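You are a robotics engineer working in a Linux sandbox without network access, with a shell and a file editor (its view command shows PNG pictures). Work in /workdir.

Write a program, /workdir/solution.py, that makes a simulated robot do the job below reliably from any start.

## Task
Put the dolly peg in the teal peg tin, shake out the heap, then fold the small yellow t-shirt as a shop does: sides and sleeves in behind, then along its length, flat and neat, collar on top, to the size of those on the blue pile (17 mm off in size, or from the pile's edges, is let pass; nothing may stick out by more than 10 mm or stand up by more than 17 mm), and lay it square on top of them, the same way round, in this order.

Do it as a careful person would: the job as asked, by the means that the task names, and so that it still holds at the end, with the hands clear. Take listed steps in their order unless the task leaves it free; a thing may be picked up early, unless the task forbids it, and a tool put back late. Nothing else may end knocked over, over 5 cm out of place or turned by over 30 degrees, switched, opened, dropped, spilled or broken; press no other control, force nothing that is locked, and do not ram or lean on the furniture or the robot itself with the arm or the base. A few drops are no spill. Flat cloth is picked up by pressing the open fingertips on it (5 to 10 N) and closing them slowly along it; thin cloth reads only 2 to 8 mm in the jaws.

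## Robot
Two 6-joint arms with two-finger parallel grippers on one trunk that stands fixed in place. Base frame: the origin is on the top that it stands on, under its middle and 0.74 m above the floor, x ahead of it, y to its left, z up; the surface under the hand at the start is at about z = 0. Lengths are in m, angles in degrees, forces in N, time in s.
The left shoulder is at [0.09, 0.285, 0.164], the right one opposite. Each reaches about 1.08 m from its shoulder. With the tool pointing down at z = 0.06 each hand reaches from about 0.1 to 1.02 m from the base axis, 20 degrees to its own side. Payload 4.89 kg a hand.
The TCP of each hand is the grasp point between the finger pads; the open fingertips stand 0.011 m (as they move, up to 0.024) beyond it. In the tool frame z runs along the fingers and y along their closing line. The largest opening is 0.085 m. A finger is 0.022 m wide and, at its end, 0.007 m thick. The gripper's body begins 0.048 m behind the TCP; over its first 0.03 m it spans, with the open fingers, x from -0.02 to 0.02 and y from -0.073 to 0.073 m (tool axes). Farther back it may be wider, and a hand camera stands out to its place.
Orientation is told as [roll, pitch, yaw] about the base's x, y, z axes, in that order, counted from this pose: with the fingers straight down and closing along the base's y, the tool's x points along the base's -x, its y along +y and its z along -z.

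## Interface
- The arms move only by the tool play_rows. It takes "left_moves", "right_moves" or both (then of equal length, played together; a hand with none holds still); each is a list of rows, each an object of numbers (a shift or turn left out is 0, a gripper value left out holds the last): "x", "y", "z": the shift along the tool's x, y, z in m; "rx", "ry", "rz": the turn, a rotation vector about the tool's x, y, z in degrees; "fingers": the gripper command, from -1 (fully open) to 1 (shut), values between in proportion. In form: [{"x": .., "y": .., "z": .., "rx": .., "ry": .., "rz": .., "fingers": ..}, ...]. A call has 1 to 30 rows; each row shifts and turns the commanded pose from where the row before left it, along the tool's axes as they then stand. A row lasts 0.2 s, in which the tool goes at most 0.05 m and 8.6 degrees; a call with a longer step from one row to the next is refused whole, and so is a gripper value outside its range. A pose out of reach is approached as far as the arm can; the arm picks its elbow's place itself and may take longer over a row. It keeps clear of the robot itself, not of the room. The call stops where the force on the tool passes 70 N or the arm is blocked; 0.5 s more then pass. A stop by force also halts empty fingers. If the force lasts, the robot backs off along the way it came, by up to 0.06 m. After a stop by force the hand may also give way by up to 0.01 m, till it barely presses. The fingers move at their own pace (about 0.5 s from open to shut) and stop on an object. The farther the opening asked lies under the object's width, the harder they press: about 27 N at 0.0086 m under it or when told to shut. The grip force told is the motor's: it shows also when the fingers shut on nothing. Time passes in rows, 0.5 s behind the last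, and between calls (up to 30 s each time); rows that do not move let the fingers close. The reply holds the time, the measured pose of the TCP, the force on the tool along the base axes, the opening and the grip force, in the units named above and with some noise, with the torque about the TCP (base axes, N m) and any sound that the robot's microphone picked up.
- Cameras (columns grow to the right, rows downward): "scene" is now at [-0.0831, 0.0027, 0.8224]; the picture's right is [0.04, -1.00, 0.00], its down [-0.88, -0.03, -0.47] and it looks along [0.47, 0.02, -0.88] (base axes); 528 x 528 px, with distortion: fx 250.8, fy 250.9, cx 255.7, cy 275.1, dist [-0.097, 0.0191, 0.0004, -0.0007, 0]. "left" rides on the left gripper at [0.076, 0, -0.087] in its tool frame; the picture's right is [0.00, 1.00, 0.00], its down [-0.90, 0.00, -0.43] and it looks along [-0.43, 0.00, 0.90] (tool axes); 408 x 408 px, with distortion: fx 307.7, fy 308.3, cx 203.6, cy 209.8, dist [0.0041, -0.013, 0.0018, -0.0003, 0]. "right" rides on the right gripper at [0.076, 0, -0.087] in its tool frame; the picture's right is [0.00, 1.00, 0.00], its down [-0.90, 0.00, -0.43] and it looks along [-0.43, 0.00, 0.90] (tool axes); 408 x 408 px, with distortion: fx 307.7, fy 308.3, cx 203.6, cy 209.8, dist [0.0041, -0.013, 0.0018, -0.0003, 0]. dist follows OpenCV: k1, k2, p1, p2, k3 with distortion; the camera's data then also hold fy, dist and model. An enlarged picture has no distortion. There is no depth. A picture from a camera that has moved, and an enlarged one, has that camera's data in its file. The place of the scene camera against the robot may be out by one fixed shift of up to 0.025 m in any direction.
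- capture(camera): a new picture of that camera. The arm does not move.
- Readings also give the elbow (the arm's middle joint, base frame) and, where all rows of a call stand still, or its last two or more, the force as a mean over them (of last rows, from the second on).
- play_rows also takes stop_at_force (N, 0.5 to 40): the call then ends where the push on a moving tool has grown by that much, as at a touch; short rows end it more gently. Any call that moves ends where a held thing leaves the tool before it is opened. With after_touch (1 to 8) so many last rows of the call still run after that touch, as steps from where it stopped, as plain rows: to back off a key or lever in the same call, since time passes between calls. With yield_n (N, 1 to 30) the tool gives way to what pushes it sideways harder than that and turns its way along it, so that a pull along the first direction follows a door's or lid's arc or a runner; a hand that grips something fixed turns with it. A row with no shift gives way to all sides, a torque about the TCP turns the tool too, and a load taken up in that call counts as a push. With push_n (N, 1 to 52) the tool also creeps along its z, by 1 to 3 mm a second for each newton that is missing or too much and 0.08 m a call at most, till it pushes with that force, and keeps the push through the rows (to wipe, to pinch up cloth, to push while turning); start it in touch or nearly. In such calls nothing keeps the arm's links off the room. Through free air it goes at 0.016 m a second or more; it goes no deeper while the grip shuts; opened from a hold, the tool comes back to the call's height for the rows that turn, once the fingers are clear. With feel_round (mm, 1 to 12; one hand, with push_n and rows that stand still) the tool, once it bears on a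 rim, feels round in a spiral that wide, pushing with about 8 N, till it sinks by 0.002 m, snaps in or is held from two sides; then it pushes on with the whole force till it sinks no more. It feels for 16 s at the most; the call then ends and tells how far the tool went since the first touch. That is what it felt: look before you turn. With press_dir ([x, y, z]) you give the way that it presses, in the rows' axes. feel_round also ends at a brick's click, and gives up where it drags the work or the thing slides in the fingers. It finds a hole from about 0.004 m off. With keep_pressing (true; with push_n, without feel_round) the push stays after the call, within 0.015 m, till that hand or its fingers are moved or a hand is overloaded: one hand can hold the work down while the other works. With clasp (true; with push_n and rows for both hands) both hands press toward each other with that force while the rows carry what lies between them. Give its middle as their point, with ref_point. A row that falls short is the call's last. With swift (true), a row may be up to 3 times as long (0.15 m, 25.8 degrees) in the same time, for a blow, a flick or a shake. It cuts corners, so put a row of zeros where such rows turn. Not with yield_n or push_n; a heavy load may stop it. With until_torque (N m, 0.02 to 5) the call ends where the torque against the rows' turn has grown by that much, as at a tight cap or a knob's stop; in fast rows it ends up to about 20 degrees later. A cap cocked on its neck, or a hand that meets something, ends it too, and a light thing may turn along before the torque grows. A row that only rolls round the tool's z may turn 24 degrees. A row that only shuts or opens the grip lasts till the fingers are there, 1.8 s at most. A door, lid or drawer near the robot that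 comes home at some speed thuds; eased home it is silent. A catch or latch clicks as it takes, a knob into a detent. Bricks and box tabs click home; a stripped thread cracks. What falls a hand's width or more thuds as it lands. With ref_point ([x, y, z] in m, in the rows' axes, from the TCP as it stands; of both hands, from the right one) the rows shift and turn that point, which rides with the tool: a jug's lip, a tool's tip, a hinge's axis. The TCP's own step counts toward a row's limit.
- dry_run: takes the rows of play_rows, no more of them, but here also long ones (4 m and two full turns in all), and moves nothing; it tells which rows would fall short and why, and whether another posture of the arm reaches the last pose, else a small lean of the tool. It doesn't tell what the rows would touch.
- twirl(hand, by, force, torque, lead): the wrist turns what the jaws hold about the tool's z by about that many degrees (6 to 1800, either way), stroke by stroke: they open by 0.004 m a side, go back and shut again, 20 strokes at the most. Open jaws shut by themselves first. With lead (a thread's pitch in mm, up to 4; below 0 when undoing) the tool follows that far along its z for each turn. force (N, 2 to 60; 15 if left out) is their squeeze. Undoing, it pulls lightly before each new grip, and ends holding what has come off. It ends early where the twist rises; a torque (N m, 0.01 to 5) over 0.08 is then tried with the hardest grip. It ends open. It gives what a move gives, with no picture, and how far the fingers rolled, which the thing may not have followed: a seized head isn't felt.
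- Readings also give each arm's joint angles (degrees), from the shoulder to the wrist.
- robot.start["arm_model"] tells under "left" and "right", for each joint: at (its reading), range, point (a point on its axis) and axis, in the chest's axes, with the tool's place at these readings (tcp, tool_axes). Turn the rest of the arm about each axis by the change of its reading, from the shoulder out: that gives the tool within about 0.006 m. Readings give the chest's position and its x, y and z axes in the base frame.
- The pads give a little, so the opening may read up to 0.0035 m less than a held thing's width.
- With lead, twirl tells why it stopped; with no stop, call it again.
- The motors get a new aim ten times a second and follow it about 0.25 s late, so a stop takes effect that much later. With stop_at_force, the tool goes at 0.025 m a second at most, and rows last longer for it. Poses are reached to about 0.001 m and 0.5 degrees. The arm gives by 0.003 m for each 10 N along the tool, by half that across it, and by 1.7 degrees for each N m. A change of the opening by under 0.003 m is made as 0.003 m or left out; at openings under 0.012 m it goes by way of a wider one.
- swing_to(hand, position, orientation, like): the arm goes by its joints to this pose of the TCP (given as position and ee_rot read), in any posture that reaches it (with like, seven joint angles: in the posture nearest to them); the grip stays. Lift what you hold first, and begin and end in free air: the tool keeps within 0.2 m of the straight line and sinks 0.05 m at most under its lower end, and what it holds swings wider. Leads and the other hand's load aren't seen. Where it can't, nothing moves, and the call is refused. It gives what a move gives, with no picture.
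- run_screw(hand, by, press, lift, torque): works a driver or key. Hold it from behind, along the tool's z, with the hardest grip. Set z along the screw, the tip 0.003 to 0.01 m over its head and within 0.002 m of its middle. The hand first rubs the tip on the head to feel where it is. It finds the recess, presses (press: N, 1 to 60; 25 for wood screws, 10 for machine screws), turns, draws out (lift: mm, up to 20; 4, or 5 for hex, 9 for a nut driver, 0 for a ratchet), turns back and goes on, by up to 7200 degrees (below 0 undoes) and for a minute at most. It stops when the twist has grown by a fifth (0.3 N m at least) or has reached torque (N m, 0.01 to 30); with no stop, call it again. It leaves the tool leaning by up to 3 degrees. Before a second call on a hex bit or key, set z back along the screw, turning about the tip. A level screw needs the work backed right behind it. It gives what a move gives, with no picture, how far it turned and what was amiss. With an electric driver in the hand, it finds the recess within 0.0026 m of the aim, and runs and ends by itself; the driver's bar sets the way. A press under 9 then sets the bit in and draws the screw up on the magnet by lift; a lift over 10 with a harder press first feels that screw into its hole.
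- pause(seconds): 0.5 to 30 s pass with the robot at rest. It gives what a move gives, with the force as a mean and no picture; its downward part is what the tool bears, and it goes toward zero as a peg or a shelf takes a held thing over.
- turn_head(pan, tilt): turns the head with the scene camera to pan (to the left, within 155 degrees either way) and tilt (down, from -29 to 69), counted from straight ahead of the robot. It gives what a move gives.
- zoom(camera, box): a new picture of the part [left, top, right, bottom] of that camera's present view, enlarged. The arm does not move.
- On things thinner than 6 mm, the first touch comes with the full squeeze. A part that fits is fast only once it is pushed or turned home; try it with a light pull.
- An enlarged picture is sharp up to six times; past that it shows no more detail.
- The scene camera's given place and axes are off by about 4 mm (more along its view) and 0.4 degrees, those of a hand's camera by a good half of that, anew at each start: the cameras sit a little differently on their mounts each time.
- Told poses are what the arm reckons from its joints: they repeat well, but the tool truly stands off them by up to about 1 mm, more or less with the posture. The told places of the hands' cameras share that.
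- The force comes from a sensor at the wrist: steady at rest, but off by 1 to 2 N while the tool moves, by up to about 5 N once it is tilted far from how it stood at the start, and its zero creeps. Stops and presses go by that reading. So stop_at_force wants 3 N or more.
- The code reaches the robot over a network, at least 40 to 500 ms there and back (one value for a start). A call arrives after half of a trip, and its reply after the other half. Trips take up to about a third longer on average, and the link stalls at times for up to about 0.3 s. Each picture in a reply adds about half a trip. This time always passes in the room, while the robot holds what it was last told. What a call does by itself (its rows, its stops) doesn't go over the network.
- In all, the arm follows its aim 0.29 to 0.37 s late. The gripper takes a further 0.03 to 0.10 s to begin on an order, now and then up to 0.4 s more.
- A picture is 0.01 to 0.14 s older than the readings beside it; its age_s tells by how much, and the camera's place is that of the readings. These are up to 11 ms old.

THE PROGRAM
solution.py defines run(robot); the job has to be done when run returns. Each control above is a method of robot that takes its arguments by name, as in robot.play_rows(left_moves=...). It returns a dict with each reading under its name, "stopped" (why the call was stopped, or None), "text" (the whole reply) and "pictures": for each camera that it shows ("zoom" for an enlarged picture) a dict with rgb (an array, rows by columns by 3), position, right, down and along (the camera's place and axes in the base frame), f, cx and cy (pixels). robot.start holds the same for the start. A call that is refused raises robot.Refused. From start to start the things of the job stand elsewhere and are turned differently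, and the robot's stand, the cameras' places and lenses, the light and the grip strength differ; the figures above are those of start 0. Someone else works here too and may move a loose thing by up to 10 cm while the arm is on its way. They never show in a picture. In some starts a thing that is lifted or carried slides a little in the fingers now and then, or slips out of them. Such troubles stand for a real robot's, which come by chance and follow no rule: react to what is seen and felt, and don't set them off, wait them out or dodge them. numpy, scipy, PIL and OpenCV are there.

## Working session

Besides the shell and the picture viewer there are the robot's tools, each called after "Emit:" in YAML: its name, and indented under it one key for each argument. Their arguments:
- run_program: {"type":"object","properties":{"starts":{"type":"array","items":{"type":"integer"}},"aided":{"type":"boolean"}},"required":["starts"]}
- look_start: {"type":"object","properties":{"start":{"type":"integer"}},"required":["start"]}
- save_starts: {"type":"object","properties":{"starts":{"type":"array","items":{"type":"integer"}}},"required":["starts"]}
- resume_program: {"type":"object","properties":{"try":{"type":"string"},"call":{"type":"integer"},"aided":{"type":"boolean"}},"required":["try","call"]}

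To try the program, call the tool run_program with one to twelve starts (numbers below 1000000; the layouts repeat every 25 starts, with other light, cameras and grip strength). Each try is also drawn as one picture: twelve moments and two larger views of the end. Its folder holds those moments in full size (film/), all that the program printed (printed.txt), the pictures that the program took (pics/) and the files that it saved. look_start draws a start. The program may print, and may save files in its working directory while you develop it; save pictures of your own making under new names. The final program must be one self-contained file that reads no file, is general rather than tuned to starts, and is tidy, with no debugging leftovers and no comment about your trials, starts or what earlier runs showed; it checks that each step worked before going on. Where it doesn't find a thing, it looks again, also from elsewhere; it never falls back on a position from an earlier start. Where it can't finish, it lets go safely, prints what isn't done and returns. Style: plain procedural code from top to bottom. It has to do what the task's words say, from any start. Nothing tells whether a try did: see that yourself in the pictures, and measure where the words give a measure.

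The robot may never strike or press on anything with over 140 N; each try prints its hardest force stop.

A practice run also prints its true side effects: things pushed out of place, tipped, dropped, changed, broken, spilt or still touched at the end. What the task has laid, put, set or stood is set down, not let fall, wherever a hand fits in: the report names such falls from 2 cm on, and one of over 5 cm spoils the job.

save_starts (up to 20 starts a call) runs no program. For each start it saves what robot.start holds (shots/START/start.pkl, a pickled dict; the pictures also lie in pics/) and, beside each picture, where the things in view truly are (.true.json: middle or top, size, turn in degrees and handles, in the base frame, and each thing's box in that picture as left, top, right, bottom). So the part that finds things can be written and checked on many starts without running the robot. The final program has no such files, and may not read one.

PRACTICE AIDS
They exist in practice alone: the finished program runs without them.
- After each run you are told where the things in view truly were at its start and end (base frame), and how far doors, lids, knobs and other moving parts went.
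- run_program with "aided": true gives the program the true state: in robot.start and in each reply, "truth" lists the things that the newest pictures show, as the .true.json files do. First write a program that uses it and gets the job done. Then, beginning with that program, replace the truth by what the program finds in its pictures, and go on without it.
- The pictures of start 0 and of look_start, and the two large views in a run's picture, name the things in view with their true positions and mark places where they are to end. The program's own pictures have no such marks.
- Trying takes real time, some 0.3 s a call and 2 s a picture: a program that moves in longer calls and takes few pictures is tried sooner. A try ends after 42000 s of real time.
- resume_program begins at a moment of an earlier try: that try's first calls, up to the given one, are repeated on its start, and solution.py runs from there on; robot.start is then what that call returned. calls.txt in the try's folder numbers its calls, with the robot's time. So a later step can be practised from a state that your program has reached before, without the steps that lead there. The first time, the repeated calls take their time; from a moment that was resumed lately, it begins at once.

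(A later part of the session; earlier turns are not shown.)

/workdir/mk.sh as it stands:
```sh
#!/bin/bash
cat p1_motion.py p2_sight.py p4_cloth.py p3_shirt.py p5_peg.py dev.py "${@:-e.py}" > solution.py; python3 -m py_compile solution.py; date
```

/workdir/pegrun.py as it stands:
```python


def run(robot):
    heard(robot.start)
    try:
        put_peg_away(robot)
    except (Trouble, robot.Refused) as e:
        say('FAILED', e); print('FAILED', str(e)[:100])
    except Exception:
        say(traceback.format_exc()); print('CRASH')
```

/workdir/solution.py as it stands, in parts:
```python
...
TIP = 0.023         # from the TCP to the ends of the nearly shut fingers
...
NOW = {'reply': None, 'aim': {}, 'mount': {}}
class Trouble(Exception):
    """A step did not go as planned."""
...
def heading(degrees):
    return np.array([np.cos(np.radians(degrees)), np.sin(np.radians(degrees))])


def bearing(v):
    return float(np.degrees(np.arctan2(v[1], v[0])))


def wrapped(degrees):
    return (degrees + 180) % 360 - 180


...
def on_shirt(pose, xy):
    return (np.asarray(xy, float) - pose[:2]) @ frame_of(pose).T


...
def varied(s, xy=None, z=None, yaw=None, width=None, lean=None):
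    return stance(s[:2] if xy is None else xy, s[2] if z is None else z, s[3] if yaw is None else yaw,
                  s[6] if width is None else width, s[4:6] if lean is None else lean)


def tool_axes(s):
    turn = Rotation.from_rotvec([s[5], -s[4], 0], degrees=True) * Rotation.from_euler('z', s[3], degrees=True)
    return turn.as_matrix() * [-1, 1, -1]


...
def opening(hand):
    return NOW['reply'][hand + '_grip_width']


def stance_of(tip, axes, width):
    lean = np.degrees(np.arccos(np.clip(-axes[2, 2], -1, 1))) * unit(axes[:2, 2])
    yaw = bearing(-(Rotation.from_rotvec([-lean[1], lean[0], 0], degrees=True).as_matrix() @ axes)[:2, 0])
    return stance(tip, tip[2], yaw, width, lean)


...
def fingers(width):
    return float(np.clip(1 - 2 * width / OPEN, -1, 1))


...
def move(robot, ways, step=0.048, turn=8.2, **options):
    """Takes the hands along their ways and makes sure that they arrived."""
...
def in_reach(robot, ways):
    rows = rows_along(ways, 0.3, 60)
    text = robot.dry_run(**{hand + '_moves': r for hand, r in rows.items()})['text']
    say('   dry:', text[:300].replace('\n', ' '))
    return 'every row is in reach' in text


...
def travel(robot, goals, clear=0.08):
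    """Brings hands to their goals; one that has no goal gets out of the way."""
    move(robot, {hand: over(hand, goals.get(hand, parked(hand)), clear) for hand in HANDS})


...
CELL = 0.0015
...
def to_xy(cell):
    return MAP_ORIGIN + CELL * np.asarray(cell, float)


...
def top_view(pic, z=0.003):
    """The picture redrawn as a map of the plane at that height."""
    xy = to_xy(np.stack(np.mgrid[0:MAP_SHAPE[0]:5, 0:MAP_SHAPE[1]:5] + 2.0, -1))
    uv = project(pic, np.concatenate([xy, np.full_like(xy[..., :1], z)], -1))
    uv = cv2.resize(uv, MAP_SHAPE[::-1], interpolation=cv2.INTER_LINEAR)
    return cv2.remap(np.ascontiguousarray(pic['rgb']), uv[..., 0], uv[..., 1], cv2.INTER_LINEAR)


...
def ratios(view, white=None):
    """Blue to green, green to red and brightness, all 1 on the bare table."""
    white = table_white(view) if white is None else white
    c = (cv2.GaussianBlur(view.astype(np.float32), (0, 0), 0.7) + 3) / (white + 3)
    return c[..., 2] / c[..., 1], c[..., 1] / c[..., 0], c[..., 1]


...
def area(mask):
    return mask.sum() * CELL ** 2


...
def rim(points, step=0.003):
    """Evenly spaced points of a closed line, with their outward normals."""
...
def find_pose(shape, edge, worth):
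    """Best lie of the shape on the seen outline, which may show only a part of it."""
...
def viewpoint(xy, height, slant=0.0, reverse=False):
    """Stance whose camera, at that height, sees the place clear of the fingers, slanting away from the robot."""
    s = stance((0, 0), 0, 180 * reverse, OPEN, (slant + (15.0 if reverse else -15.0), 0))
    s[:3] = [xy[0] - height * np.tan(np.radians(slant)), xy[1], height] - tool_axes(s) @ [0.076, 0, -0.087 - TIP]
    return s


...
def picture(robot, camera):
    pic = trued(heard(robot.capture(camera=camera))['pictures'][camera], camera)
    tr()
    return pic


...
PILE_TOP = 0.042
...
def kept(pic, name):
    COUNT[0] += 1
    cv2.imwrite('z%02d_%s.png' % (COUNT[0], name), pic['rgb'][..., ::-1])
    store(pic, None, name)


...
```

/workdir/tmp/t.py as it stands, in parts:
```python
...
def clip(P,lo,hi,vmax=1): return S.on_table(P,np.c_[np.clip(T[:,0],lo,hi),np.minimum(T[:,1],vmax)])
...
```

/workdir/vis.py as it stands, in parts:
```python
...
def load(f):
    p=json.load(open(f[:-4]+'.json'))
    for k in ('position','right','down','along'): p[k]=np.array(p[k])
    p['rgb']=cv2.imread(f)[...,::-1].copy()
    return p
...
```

```bash
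cd /workdir && for k in 2 19; do echo == $k; cut -c1-260 runs/023_start$k/log.txt | grep -v TRUTH; done; echo == 0; grep dry runs/023_start0/log.txt | head -72 | cut -c1-230 | sort | uniq -c | sort -rn | head -12; echo == 4; grep -E 'dry|hold' runs/023_start4/log.txt | cut -c1-200|uniq -c;  grep -h -E '^over tin|in tin' runs/023_start*/log.txt | tr '\n' ';'; python3 vm.py 023 'near|hover|overtin' 0.7 2 5 19 23
```

```text
== 2
  t=3.0 l [0.4207, 0.4796, 0.273] [0, 0, 0] w=0.0851 F=[0.3, 0.0, -0.7] r [0.162, -0.16, 0.2889] [0, 25, 0] w=0.0851 F=[-0.5, -1.2, -0.4] 
   in tin 0.0
   dry: every row is in reach
hold [ 4.6000e-02 -1.0200e-01  6.0000e-03 -2.6565e+01 -1.9677e+01  9.8390e+00
  3.6000e-02] (0.0, 0.016, 22, 0)
  t=5.7 l [0.4202, 0.4807, 0.273] [0, 0, 0] w=0.0851 F=[0.4, 0.1, -1.3] r [0.0539, -0.1059, 0.128] [0, 22, -27] w=0.0357 F=[-0.9, -0.7, -0.3] 
hover (array([ 0.03195   , -0.09435002,  0.008     ]), 153.43495178222656) (array([ 0.0324, -0.0942,  0.008 ]), 153.43495178222656)
  t=7.2 r [0.0545, -0.105, 0.0519] [0, 22, -27] w=0.0357 F=[-1.3, -0.9, 0.1] 
  t=9.0 r [0.0548, -0.1047, 0.0276] [0, 22, -27] w=0.0357 F=[-0.7, -0.8, 0.2] 
  t=10.2 r [0.0547, -0.1048, 0.0276] [0, 22, -27] w=0.0161 F=[-1.1, -0.7, 0.3] 
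  t=11.6 r [0.0544, -0.1058, 0.0819] [0, 22, -27] w=0.0161 F=[-1.1, -0.8, -0.6] 
  t=15.1 r [0.0139, -0.1782, 0.0828] [-3, 17, 72] w=0.0000 F=[0.9, 0.4, 0.3] stopped in row 14 (right hand): the held thing left the tool; the commanded pose is now the measured one
TROUBLE stopped in row 14 (right hand): the held thing left the tool; the commanded pose is now the measured one
  t=18.3 l [0.4205, 0.4796, 0.2729] [0, 0, 0] w=0.0851 F=[-0.1, -0.2, -0.8] r [0.1623, -0.1599, 0.2886] [0, 25, 0] w=0.0851 F=[-0.8, -1.1, -0.7] 
   in tin 0.0
  t=20.5 l [0.4195, 0.4796, 0.273] [0, 0, 0] w=0.0851 F=[-0.3, 0.1, -1.2] r [0.2926, -0.1996, 0.3342] [0, 40, 0] w=0.0851 F=[-1.8, -1.4, -0.2] 
   in tin 0.0
   dry: every row is in reach
hold [-2.0000e-03 -1.4700e-01  6.0000e-03  1.9090e+00 -2.1988e+01 -7.3300e-01
  3.6000e-02] (0.0, 0.016, 22, 0)
  t=23.8 l [0.4206, 0.4808, 0.2727] [0, 0, 0] w=0.0851 F=[-0.3, -0.1, -0.5] r [0.0062, -0.1479, 0.1275] [0, 22, 2] w=0.0363 F=[-0.1, -1.0, 0.2] 
hover (array([-0.01797419, -0.14777413,  0.008     ]), 1.909156322479248) None
TROUBLE the peg has been moved
  t=26.3 l [0.42, 0.48, 0.2738] [0, 0, 0] w=0.0851 F=[-0.1, 0.0, -0.9] r [0.1631, -0.1595, 0.2889] [0, 25, 0] w=0.0849 F=[-0.8, -1.0, -0.5] 
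   in tin 0.0
  t=28.5 l [0.4201, 0.4803, 0.273] [0, 0, 0] w=0.0851 F=[0.1, -0.2, -0.9] r [0.2921, -0.1997, 0.3348] [0, 40, 0] w=0.0849 F=[-1.8, -1.3, -0.3] 
   in tin 0.0
  t=30.9 l [0.42, 0.4792, 0.273] [0, 0, 0] w=0.0851 F=[-0.2, -0.2, -0.8] r [0.3118, -0.0499, 0.3347] [0, 40, 0] w=0.0849 F=[-1.4, -2.0, 0.0] 
  t=33.3 l [0.4201, 0.4799, 0.2727] [0, 0, 0] w=0.0851 F=[-0.1, -0.2, -1.0] r [0.2509, -0.2008, 0.4458] [0, 15, 0] w=0.0849 F=[-0.6, -0.3, 0.0] 
   in tin 0.0
FAILED the peg or its tin is nowhere to be seen
== 19
  t=3.4 l [0.4202, 0.4808, 0.2738] [0, 0, 0] w=0.0852 F=[-0.5, 0.0, 0.1] r [0.1621, -0.1607, 0.2889] [0, 25, 0] w=0.0852 F=[0.0, 0.0, 0.1] 
   in tin 0.0
   dry: every row is in reach
hold [ 4.0000e-02 -8.9000e-02  6.0000e-03 -4.7640e+00 -2.1924e+01  1.8270e+00
  3.6000e-02] (0.0, 0.016, 22, 0)
  t=6.3 l [0.4201, 0.4798, 0.2724] [0, 0, 0] w=0.0852 F=[-0.7, 0.1, 0.2] r [0.0488, -0.0887, 0.1278] [0, 22, -5] w=0.0364 F=[0.0, 0.5, 0.5] 
hover (array([ 0.02398448, -0.0871862 ,  0.008     ]), 175.23635864257812) (array([ 0.02653676, -0.08852206,  0.008     ]), 175.60131072998047)
  t=8.0 r [0.0509, -0.0905, 0.0522] [0, 22, -5] w=0.0364 F=[-0.1, 0.7, 0.3] 
  t=9.9 r [0.0508, -0.0903, 0.0271] [0, 22, -5] w=0.0364 F=[-0.4, 0.0, 0.8] 
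  t=11.2 r [0.0509, -0.0903, 0.0271] [0, 22, -5] w=0.0160 F=[-0.1, 0.1, 1.3] 
  t=12.7 r [0.0519, -0.0906, 0.0825] [0, 22, -5] w=0.0160 F=[-0.7, 0.6, -0.2] 
  t=16.3 r [0.0208, -0.2067, 0.082] [0, 22, 95] w=0.0160 F=[-0.7, 0.7, -1.6] 
over tin 0.00686025 1.0
  t=18.4 r [0.0209, -0.2068, 0.0664] [0, 22, 95] w=0.0160 F=[-0.9, -0.1, -1.6] stopped in row 1 (right hand): the force on the tool changed by as much as was asked; the commanded pose now lies on the row's line, as far along as the tool got
  t=19.5 r [0.021, -0.2067, 0.0827] [0, 22, 95] w=0.0160 F=[-0.6, 0.1, -2.1] 
  t=23.2 l [0.42, 0.4798, 0.2735] [0, 0, 0] w=0.0852 F=[-0.7, 0.0, 0.2] r [0.1627, -0.1602, 0.2888] [0, 25, 0] w=0.0852 F=[-0.8, 0.2, -1.1] 
   in tin 0.00107325
== 0
      3    dry: right hand would fall short: row 4, 5, 6, 7, 8, 9 (row 4: the arm would meet the robot's body; short by 0.052 m and 38.0 degrees; another posture of the arm reaches the last pose)
      3    dry: right hand would fall short: row 4, 5, 6, 7, 8, 9 (row 4: the arm would meet the robot's body; short by 0.03 m and 22.0 degrees; another posture of the arm reaches the last pose)
      3    dry: right hand would fall short: row 4, 5, 6, 7 (row 4: the arm would meet the robot's body; short by 0.04 m and 30.0 degrees; another posture of the arm reaches the last pose)
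      3    dry: right hand would fall short: row 4, 5, 6, 7 (row 4: the arm would meet the robot's body; short by 0.021 m and 15.0 degrees; another posture of the arm reaches the last pose)
      3    dry: right hand would fall short: row 4, 5, 6, 7 (row 4: the arm would meet the robot's body; short by 0.019 m and 15.0 degrees; another posture of the arm reaches the last pose)
      3    dry: right hand would fall short: row 4, 5, 6, 7 (row 4: the arm would meet the robot's body; short by 0.017 m and 13.0 degrees; another posture of the arm reaches the last pose)
      3    dry: right hand would fall short: row 4, 5, 6, 7 (row 4: the arm would meet the robot's body; short by 0.014 m and 10.0 degrees; another posture of the arm reaches the last pose)
      3    dry: right hand would fall short: row 4, 5, 6, 7 (row 4: the arm would meet the robot's body; short by 0.012 m and 9.0 degrees; another posture of the arm reaches the last pose)
      3    dry: right hand would fall short: row 4, 5, 6, 7 (row 4: the arm would meet the robot's body; short by 0.008 m and 6.0 degrees; another posture of the arm reaches the last pose)
      3    dry: right hand would fall short: row 2, 3 (row 2: the arm would meet the robot's body; short by 0.043 m and 0.0 degrees; another posture of the arm reaches the last pose)
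      3    dry: right hand would fall short: row 2, 3 (row 2: the arm would meet the robot's body; short by 0.042 m and 0.0 degrees; another posture of the arm reaches the last pose)
      3    dry: right hand would fall short: row 2, 3 (row 2: the arm would meet the robot's body; short by 0.041 m and 0.0 degrees; another posture of the arm reaches the last pose)
== 4
      3    dry: right hand would fall short: row 2 (row 2: the arm would meet the robot's body; short by 0.016 m and 0.0 degrees; another posture of the arm reaches the last pose)
      1    dry: right hand would fall short: row 2, 4, 5 (row 2: the arm would meet the robot's body; short by 0.016 m and 0.0 degrees; no clear posture reaches the last pose from here; it does with the tool 
      3    dry: right hand would fall short: row 3, 4, 5, 6 (row 3: the arm would meet the robot's body; short by 0.027 m and 17.0 degrees; another posture of the arm reaches the last pose)
      1    dry: right hand would fall short: row 3, 4, 5, 6, 8, 9, 10 (row 3: the arm would meet the robot's body; short by 0.027 m and 17.0 degrees; no clear posture reaches the last pose from here; it does 
      3    dry: right hand would fall short: row 2, 3, 4 (row 2: the arm would meet the robot's body; short by 0.071 m and 0.0 degrees; another posture of the arm reaches the last pose)
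      1    dry: right hand would fall short: row 2, 3, 4, 5 (row 2: the arm would meet the robot's body; short by 0.071 m and 0.0 degrees; no clear posture reaches the last pose from here; it does with the to
      3    dry: right hand would fall short: row 3, 4, 5, 6 (row 3: the arm would meet the robot's body; short by 0.024 m and 14.0 degrees; another posture of the arm reaches the last pose)
      1    dry: right hand would fall short: row 3, 4, 5, 6, 8, 9, 10 (row 3: the arm would meet the robot's body; short by 0.024 m and 14.0 degrees; no clear posture reaches the last pose from here; it does 
      1    dry: every row is in reach
      1 hold [ 4.3000e-02 -1.1500e-01  6.0000e-03 -4.2863e+01 -2.2929e+01  7.2990e+00
   in tin 0.0;   in tin 0.0;   in tin 0.0;   in tin 0.0;   in tin 0.0;   in tin 0.0;   in tin 0.0;over tin 0.00492975 1.0;   in tin 0.00171225;   in tin 0.0;over tin 0.00453825 1.0;   in tin 0.0016785;   in tin 0.0;over tin 0.00447975 1.0;   in tin 0.0017235;   in tin 0.0;over tin 0.00444825 1.0;   in tin 0.00177975;   in tin 0.0;over tin 0.00686025 1.0;   in tin 0.00107325;   in tin 0.0;   in tin 0.0;   in tin 0.0;   in tin 0.0;   in tin 0.0;   in tin 0.0;   in tin 0.0;over tin 0.00426375 1.0;   in tin 0.00142425;   in tin 0.0;over tin 0.00468 1.0;   in tin 0.0015727500000000001;   in tin 0.0;over tin 0.004158 1.0;   in tin 0.00169425;   in tin 0.0;over tin 0.00405225 1.0;   in tin 0.00171675;   in tin 0.0;over tin 0.004302 1.0;   in tin 0.001611;(1120, 1960, 3)
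```

View /workdir/tmp/a.png

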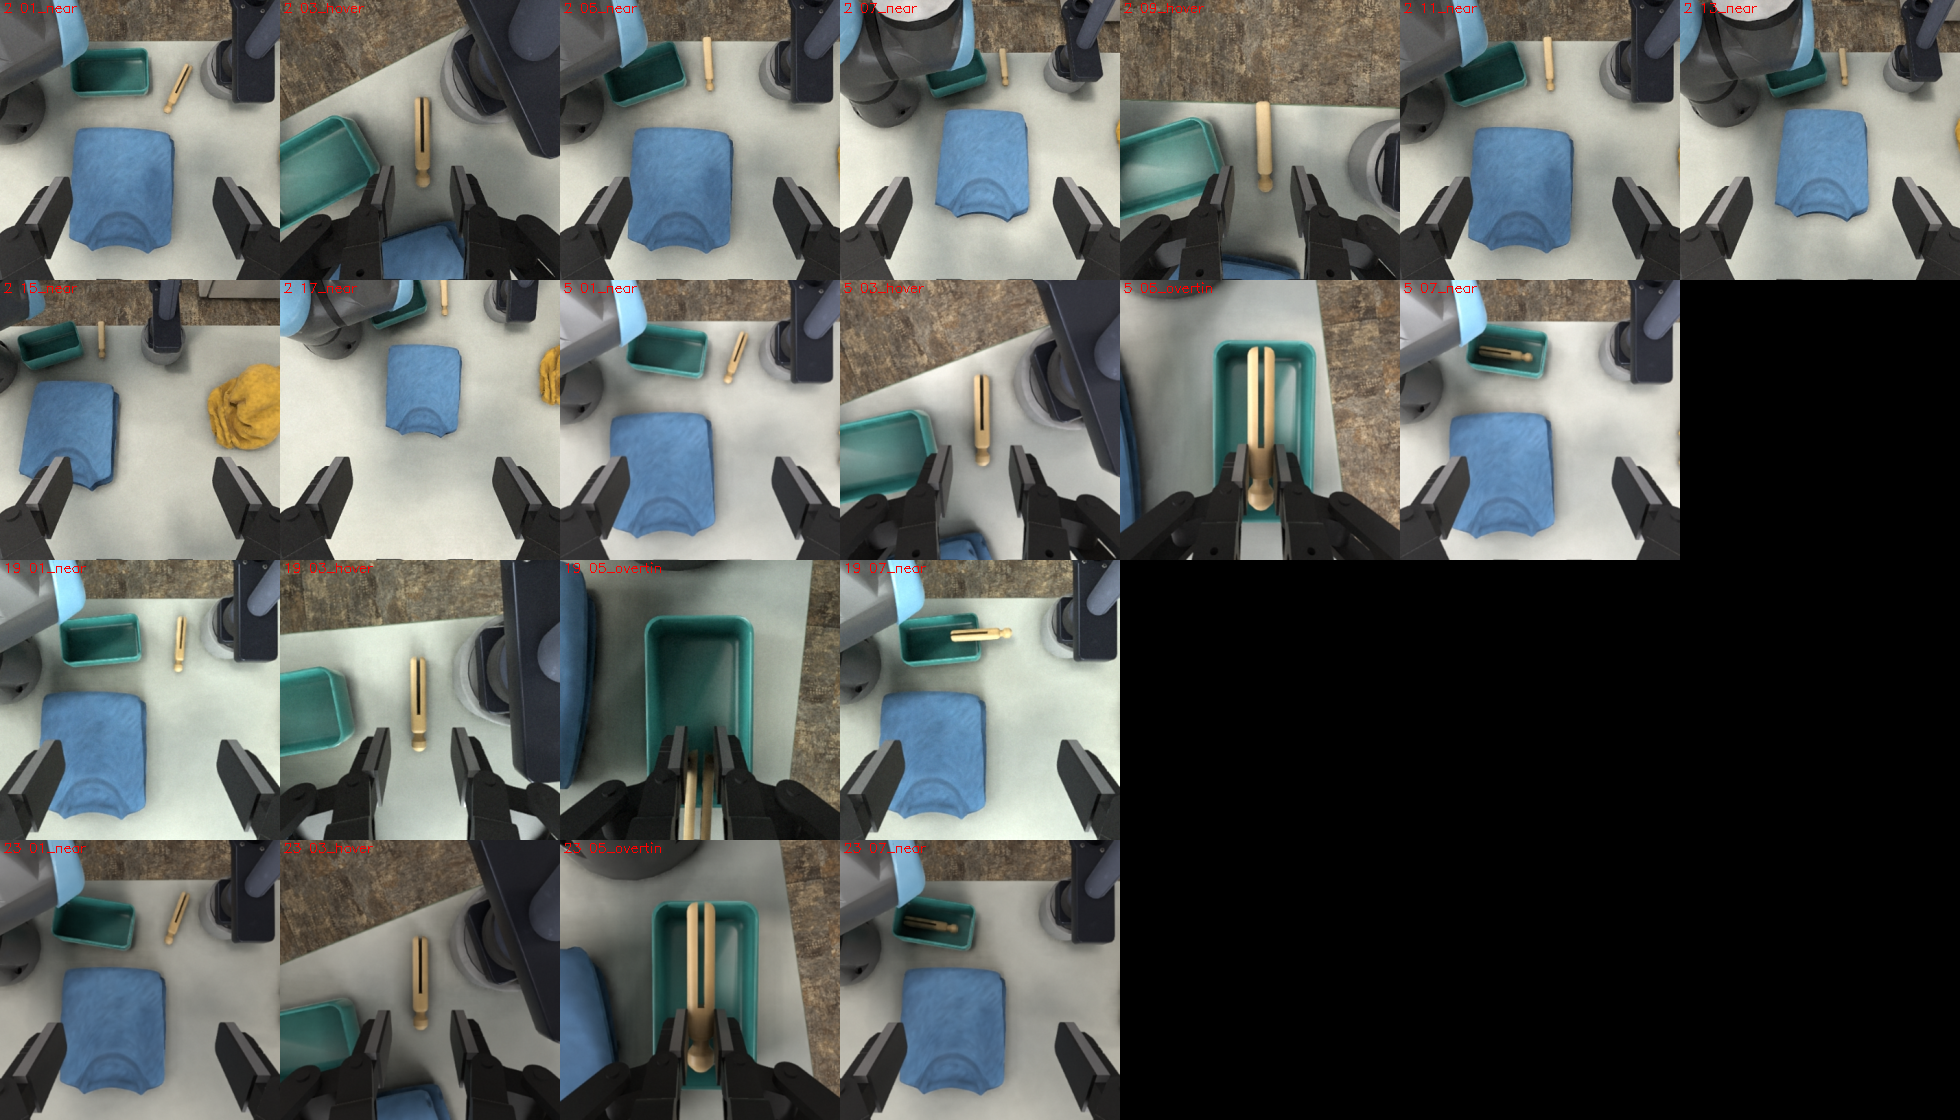

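```bash
cd /workdir && cat runs/023_start2/calls.txt | cut -c1-150 | head -16; ls runs/023_start2/film; python3 - <<'EOF'
import cv2,glob,numpy as np
f=sorted(glob.glob('/workdir/runs/023_start2/film/*'))
ims=[cv2.imread(x) for x in f[3:7]]
print([i.shape for i in ims])
cv2.imwrite('/workdir/tmp/a.png',np.hstack([cv2.resize(i,(480,int(480*i.shape[0]/i.shape[1]))) for i in ims]))
EOF
```

```text
1 3.0 s play_rows
2 3.1 s capture
3 3.5 s dry_run
4 5.7 s play_rows
5 5.8 s capture
6 7.2 s play_rows
7 9.0 s play_rows
8 10.2 s play_rows
9 11.6 s play_rows
10 15.1 s play_rows
11 18.3 s play_rows
12 18.4 s capture
13 20.5 s play_rows
14 20.6 s capture
15 20.9 s dry_run
16 23.8 s play_rows
00_0s.png
01_6s.png
02_6s.png
03_12s.png
04_12s.png
05_18s.png
06_18s.png
07_24s.png
08_24s.png
09_31s.png
10_31s.png
11_34s.png
[(400, 640, 3), (400, 640, 3), (400, 640, 3), (400, 640, 3)]
```

View /workdir/tmp/a.png

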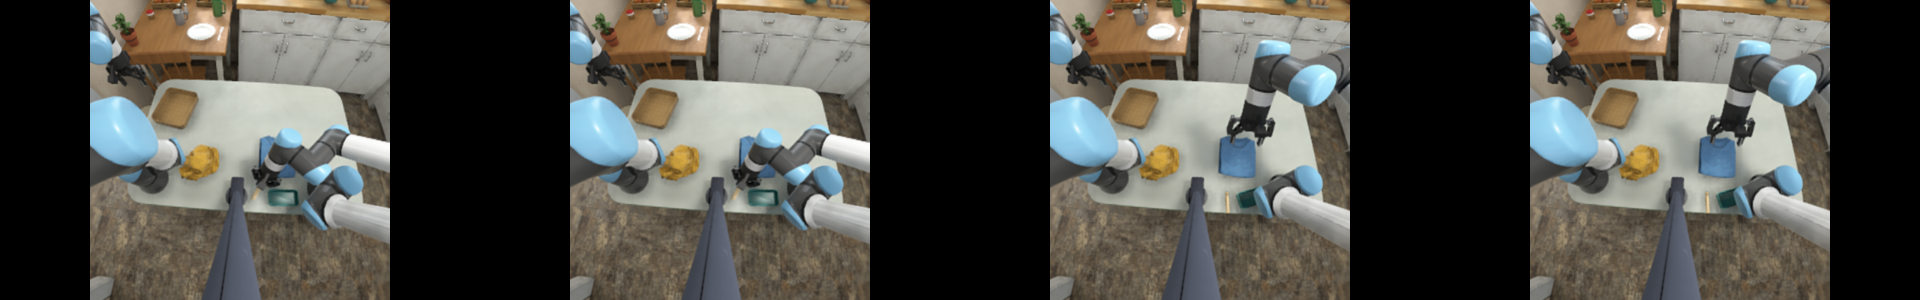

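```bash
cd /workdir && cat > p5_peg.py <<'EOF'


# ---------------------------------------------------------------- the peg

PEG_LENGTH, PEG_WIDTH = 0.099, 0.016
TIN_SIZE, TIN_HEIGHT = np.array([0.075, 0.135]), 0.04
TIN = rim(TIN_SIZE / 2 * [(1, 1), (-1, 1), (-1, -1), (1, -1)])
NEAR_VIEWS = (((0.06, -0.13), 0.4, -10), ((0.08, -0.06), 0.42, -22), ((0.06, -0.2), 0.4, -10), ((0.2, -0.2), 0.55, 0))


def patches(mask, least):
    """The places of the cells of each patch of the mask that has at least that area."""
    labels, _ = ndimage.label(mask)
    return [to_xy(np.argwhere(labels == 1 + k)) for k in np.nonzero(np.bincount(labels.ravel())[1:] * CELL ** 2 > least)[0]]


def wood_patches(pic, z, brightness, least):
    bg, gr, light = ratios(top_view(pic, z))
    wood = ndimage.binary_opening((bg < 0.87) & (bg > 0.5) & (gr < 1.0) & (light > brightness))
    return patches(ndimage.binary_closing(wood, iterations=2), least)


def teal_places(pic):
    bg, gr, light = ratios(top_view(pic, 0.7 * TIN_HEIGHT))
    teal = ndimage.binary_opening((gr > 1.4) & (bg < 1.12) & (bg > 0.75) & (light > 0.05), iterations=2)
    return np.vstack(patches(teal, 0.0004) + [np.zeros((0, 2))])


def find_peg(pic):
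    """Middle and direction of the peg; its size in the picture tells whether it lies on the table or on something."""
    for brightness in (0.4, 0.55, 0.7):
        found = []
        for z, doubt in ((PEG_WIDTH / 2, 0), (PILE_TOP + PEG_WIDTH / 2, 0.003)):
            for points in wood_patches(pic, z, brightness, 0.0007):
                middle, size, angle = cv2.minAreaRect(points.astype(np.float32))
                miss = np.sort(size) + CELL - [PEG_WIDTH, PEG_LENGTH]
                if np.abs(miss).max() < 0.01 and len(points) * CELL ** 2 > 0.65 * size[0] * size[1]:
                    found.append((abs(miss[1]) + doubt, np.r_[middle, z], angle + 90 * (size[1] > size[0])))
        if found:
            return min(found, key=lambda f: f[0])[1:]
    return None


def find_tin(pic):
    """Pose of the tin: its middle and the direction of its length that points to the robot's left."""
    teal = teal_places(pic)
    if len(teal) * CELL ** 2 < 0.004:
        return None
    pose, good = find_pose(TIN, rim(cv2.convexHull(teal.astype(np.float32))[:, 0].astype(float)), np.ones(len(TIN[0])))
    say('   tin', pose.round(3), good.mean().round(2))
    return np.r_[pose[:2], pose[2] % 180] if good.mean() > 0.5 else None


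def share_within(tin, points, margin):
    return (np.abs(on_shirt(tin, points)) < TIN_SIZE / 2 + margin).all(1).mean() if len(points) else 0


def look_for_peg(robot):
    """The tin and the peg; no peg, if it lies in the tin."""
    for view in NEAR_VIEWS:
        travel(robot, {'right': viewpoint(*view)})
        pic = picture(robot, 'right')
        kept(pic, 'near')
        tin = find_tin(pic)
        if tin is None:
            continue
        if any(share_within(tin, points, 0) > 0.95 for points in wood_patches(pic, 0.012, 0.15, 0.0005)):
            return tin, None
        peg = find_peg(pic)
        if peg:
            return tin, peg
    raise Trouble('the peg or its tin is nowhere to be seen')


def leaning(xy, z, yaw, pitch, roll, width):
    """Stance whose tool is pitched about its closing line and then rolled about the level line through the jaws."""
    axes = Rotation.from_euler('ZXY', [yaw, roll, pitch], degrees=True).as_matrix() * [-1, 1, -1]
    return stance_of(np.r_[xy, z + 0.01 * abs(np.sin(np.radians(roll)))], axes, width)


def carried(grip, rest):
    """The peg's way: out from the mast and the table's edge, and round."""
    out = varied(grip, [max(grip[0], rest[0]) + 0.04, (grip[1] + rest[1]) / 2], 0.11, width=0)
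    return [varied(grip, z=0.1, width=0), out, varied(rest, z=0.1, width=0)]


def plan_for_peg(robot, peg, tin):
    """Stances that hold the peg level on the table and in the tin; the hand leans along it, clear of the robot."""
    along = peg[1] + 180 * (heading(peg[1]) @ [1, -0.3] < 0)
    for pitch, offset in ((22, 0.012), (22, 0.02), (10, 0.02), (0, 0.022), (32, 0.026)):
        grips = [leaning(peg[0][:2] + offset * heading(yaw), peg[0][2] - 0.003, yaw, pitch, roll, 0.036)
                 for yaw in (along, along + 180) for roll in (0, 10, -10, 18)]
        rests = [leaning(tin[:2] + offset * heading(yaw), 0.009, yaw, pitch, roll, 0)
                 for yaw in (tin[2], tin[2] + 180) for roll in (0, 10, -10, 18)]
        for grip in grips:
            if in_reach(robot, {'right': [varied(grip, z=0.11), grip]}):
                for rest in rests:
                    if in_reach(robot, {'right': carried(grip, rest) + [rest]}):
                        say('PLAN', pitch, offset, grip.round(3).tolist(), rest.round(3).tolist())
                        return grip, rest, offset
    raise Trouble('the hand cannot reach the peg and the tin')


def holds_peg():
    return NOW['reply']['right_finger_force'] > 5 and 0.005 < opening('right') < PEG_WIDTH + 0.006


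def take_peg(robot, peg, grip):
    """Grips the peg, if it still lies there when the hand is over it."""
    travel(robot, {'right': varied(grip, z=grip[2] + 0.1)})
    pic = picture(robot, 'right')
    kept(pic, 'hover')
    seen = find_peg(pic)
    say('hover', peg, seen)
    if not seen or np.linalg.norm(seen[0] - peg[0]) > 0.015 or abs(wrapped(2 * (seen[1] - peg[1]))) > 20:
        raise Trouble('the peg has been moved')
    grip[:3] += seen[0] - peg[0]
    move(robot, {'right': [varied(grip, z=max(grip[2], TIN_HEIGHT) + 0.01)]})
    move(robot, {'right': [grip]}, stop_at_force=5)
    move(robot, {'right': [varied(standing('right'), width=0)]})
    if not holds_peg():
        raise Trouble('the peg is not in the fingers')


def allow_for_slide(pic, rest, offset):
    """The stance shifted by as much as the end of the peg shows it to have slid in the fingers."""
    hand = standing('right')
    line = np.r_[hand[:2], bearing(-np.cross(tool_axes(hand)[:, 1], [0, 0, -1]))]
    uv = on_shirt(line, np.vstack(wood_patches(pic, hand[2] + 0.003, 0.15, 0.00004) + [np.zeros((0, 2))]))
    reach = uv[np.abs(uv[:, 0]) < 0.009, 1]
    slide = reach.max() - PEG_LENGTH / 2 - offset if len(reach) else 0
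    say('slide %.3f' % slide, line.round(3))
    return varied(rest, rest[:2] + np.clip(slide, -0.06, 0.025) * heading(line[2]))


def lower_peg(robot, rest):
    """Lowers the peg till it is there or touches something, and tells which."""
    move(robot, {'right': [varied(rest, z=0.075, width=0)]})
    move(robot, {'right': [varied(rest, width=0)]}, stop_at_force=3)
    return standing('right')[2] < rest[2] + 0.01


def release_peg(robot):
    free = varied(standing('right'), width=0.028)
    move(robot, {'right': [free, free, varied(free, z=0.11)]}, step=0.025)


def put_peg_away(robot):
    for attempt in range(7):
        tin, peg = look_for_peg(robot)
        if not peg:
            return
        grip, rest, offset = plan_for_peg(robot, peg, tin)
        try:
            take_peg(robot, peg, grip)
            move(robot, {'right': carried(grip, rest)}, step=0.03)
            pic = picture(robot, 'right')
            kept(pic, 'overtin')
            say('over tin', share_within(tin, teal_places(pic), 0.012))
            if share_within(tin, teal_places(pic), 0.012) > 0.93 and lower_peg(robot, allow_for_slide(pic, rest, offset)):
                release_peg(robot)
        except Trouble as e:
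            say('TROUBLE', e)
        if holds_peg():
            move(robot, {'right': [varied(standing('right'), z=0.1)] + carried(grip, rest)[1::-1]}, step=0.03)
            lower_peg(robot, allow_for_slide(picture(robot, 'right'), grip, offset))
            release_peg(robot)
    raise Trouble('the peg is not in the tin')
EOF
./mk.sh pegrun.py; cat > tmp/f.py <<'EOF'
import pickle,glob,sys,os
import numpy as np
os.chdir('/tmp'); exec(open('/workdir/solution.py').read()); os.chdir('/workdir')
def say(*a): pass
num=lambda d:int(d.split('start')[-1].split('_')[0])
for d in sorted(glob.glob('runs/023_*'),key=num):
  for f in sorted(glob.glob(d+'/d*.pkl'))[:9]:
    if num(d)==0 and 'd02' not in f: continue
    D=pickle.load(open(f,'rb')); pic=D['pic']
    T={t['name']:t for t in D['truth']}
    if 'overtin' in f:
        R=np.array([pic['right'],pic['down'],pic['along']]); ax=np.linalg.lstsq(np.array([[0,1,0],[-0.9025,0,-0.4307],[-0.4307,0,0.9025]]),R,rcond=None)[0].T
        u,_,vt=np.linalg.svd(ax); ax=u@vt
        s=stance_of(pic['position']-ax@[0.076,0,-0.087-TIP],ax,0)
        standing=lambda h:s
        say=print; allow_for_slide(pic,s,0.016); say=lambda *a:0
        continue
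    p,t=find_peg(pic),find_tin(pic) if 'near' in f else None
    tp,tt=T.get('dolly peg'),T.get('teal peg tin')
    print(num(d),f[-14:-4],'peg',p and tp and ((1000*(p[0]-tp['centre'])).round().tolist(),round((p[1]-tp['yaw']+90)%180-90,1)),
      'tin',None if t is None or not tt else ((1000*(t[:2]-tt['centre'][:2])).round().tolist(),round((t[2]-tt['yaw']+90)%180-90,1)),
      t is not None and [round(share_within(t,q,0),2) for q in wood_patches(pic,0.012,0.15,0.0005) if share_within(t,q,0)>0])
EOF
python3 tmp/f.py
```

```text
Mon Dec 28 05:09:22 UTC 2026
0 0/d02_near peg ([-1.0, 1.0, 0.0], -0.1) tin ([-2.0, -0.0], np.float64(0.3)) []
2 2/d02_near peg ([1.0, -1.0, 0.0], -0.6) tin ([0.0, -2.0], np.float64(0.7)) []
2 /d04_hover peg ([1.0, -1.0, 0.0], -0.6) tin None False
2 2/d06_near peg ([-1.0, -0.0, 0.0], 0.1) tin ([4.0, -0.0], np.float64(4.4)) []
2 2/d08_near peg ([26.0, -7.0, 42.0], -1.9) tin ([11.0, 6.0], np.float64(8.4)) []
2 /d10_hover peg ([-1.0, 0.0, 0.0], -0.4) tin None False
2 2/d12_near peg ([-1.0, -0.0, 0.0], -0.1) tin ([4.0, -0.0], np.float64(4.2)) []
2 2/d14_near peg ([26.0, -8.0, 42.0], -2.4) tin ([12.0, 6.0], np.float64(8.1)) []
2 2/d16_near peg ([23.0, 9.0, 42.0], 1.9) tin None []
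2 2/d18_near peg None tin None []
4 4/d02_near peg ([-0.0, -1.0, 0.0], -0.9) tin ([-0.0, -3.0], np.float64(2.1)) []
4 /d04_hover peg ([-2.0, -3.0, 0.0], -0.6) tin None False
slide -0.001 [ 9.0000e-03 -2.2100e-01  8.9585e+01]
4 4/d08_near peg None tin ([-0.0, -3.0], np.float64(2.0)) [np.float64(1.0)]
5 5/d02_near peg ([3.0, -2.0, 0.0], -0.8) tin ([3.0, -3.0], np.float64(0.0)) []
5 /d04_hover peg ([2.0, -1.0, 0.0], 0.0) tin None False
slide 0.001 [ 9.0000e-03 -2.0600e-01  8.1927e+01]
5 5/d08_near peg None tin ([3.0, -3.0], np.float64(-0.2)) [np.float64(1.0)]
8 8/d02_near peg ([-2.0, -3.0, 0.0], -0.5) tin ([-2.0, -3.0], np.float64(0.1)) []
8 /d04_hover peg ([-2.0, -2.0, 0.0], -0.5) tin None False
slide 0.002 [ 1.8000e-02 -2.1600e-01  7.2206e+01]
8 8/d08_near peg None tin ([-2.0, -2.0], np.float64(0.2)) [np.float64(1.0)]
10 0/d02_near peg ([-2.0, -1.0, 0.0], -0.6) tin ([-3.0, -5.0], np.float64(1.0)) []
10 /d04_hover peg ([-2.0, -1.0, 0.0], -0.6) tin None False
slide -0.001 [ 2.1000e-02 -2.3200e-01  9.1593e+01]
10 0/d08_near peg None tin ([-3.0, -4.0], np.float64(0.8)) [np.float64(1.0)]
13 3/d02_near peg ([-0.0, -3.0, 0.0], 0.4) tin ([1.0, -3.0], np.float64(1.9)) []
13 /d04_hover peg ([-1.0, -1.0, 0.0], 0.4) tin None False
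slide 0.000 [ 3.0000e-03 -2.1800e-01  9.4543e+01]
13 3/d08_near peg None tin ([1.0, -3.0], np.float64(1.3)) [np.float64(1.0)]
15 5/d02_near peg ([-2.0, -2.0, 0.0], -0.2) tin ([-3.0, -4.0], np.float64(0.3)) []
15 /d04_hover peg ([-2.0, -2.0, 0.0], -0.6) tin None False
slide 0.000 [ 1.900e-02 -2.150e-01  8.093e+01]
15 5/d08_near peg None tin ([-2.0, -3.0], np.float64(0.4)) [np.float64(1.0)]
17 7/d02_near peg ([1.0, 1.0, 0.0], -1.3) tin ([-1.0, 1.0], np.float64(-0.9)) []
17 /d04_hover peg ([3.0, 2.0, 0.0], -1.0) tin None False
slide 0.002 [ 1.4000e-02 -1.9200e-01  9.0122e+01]
17 7/d08_near peg None tin ([-1.0, 1.0], np.float64(-0.5)) [np.float64(1.0)]
19 9/d02_near peg ([-1.0, 2.0, 0.0], -0.8) tin ([0.0, -2.0], np.float64(0.2)) []
19 /d04_hover peg ([2.0, 0.0, 0.0], -0.4) tin None False
slide -0.075 [ 2.30e-02 -2.16e-01  9.49e+01]
19 9/d08_near peg ([1.0, -1.0, 2.0], -0.8) tin ([-0.0, -3.0], np.float64(-0.0)) [np.float64(0.48)]
21 1/d02_near peg ([2.0, -2.0, 0.0], 0.0) tin ([1.0, -2.0], np.float64(0.5)) []
21 /d04_hover peg ([2.0, -1.0, 0.0], 0.0) tin None False
slide 0.000 [ 1.3000e-02 -2.2500e-01  8.1277e+01]
21 1/d08_near peg None tin ([1.0, -2.0], np.float64(0.5)) [np.float64(1.0)]
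23 3/d02_near peg ([2.0, -0.0, 0.0], -0.0) tin ([2.0, -4.0], np.float64(1.4)) []
23 /d04_hover peg ([4.0, -2.0, 0.0], -0.0) tin None False
slide 0.004 [ 3.0000e-02 -2.2800e-01  8.0555e+01]
23 3/d08_near peg None tin ([2.0, -3.0], np.float64(1.5)) [np.float64(1.0)]
```

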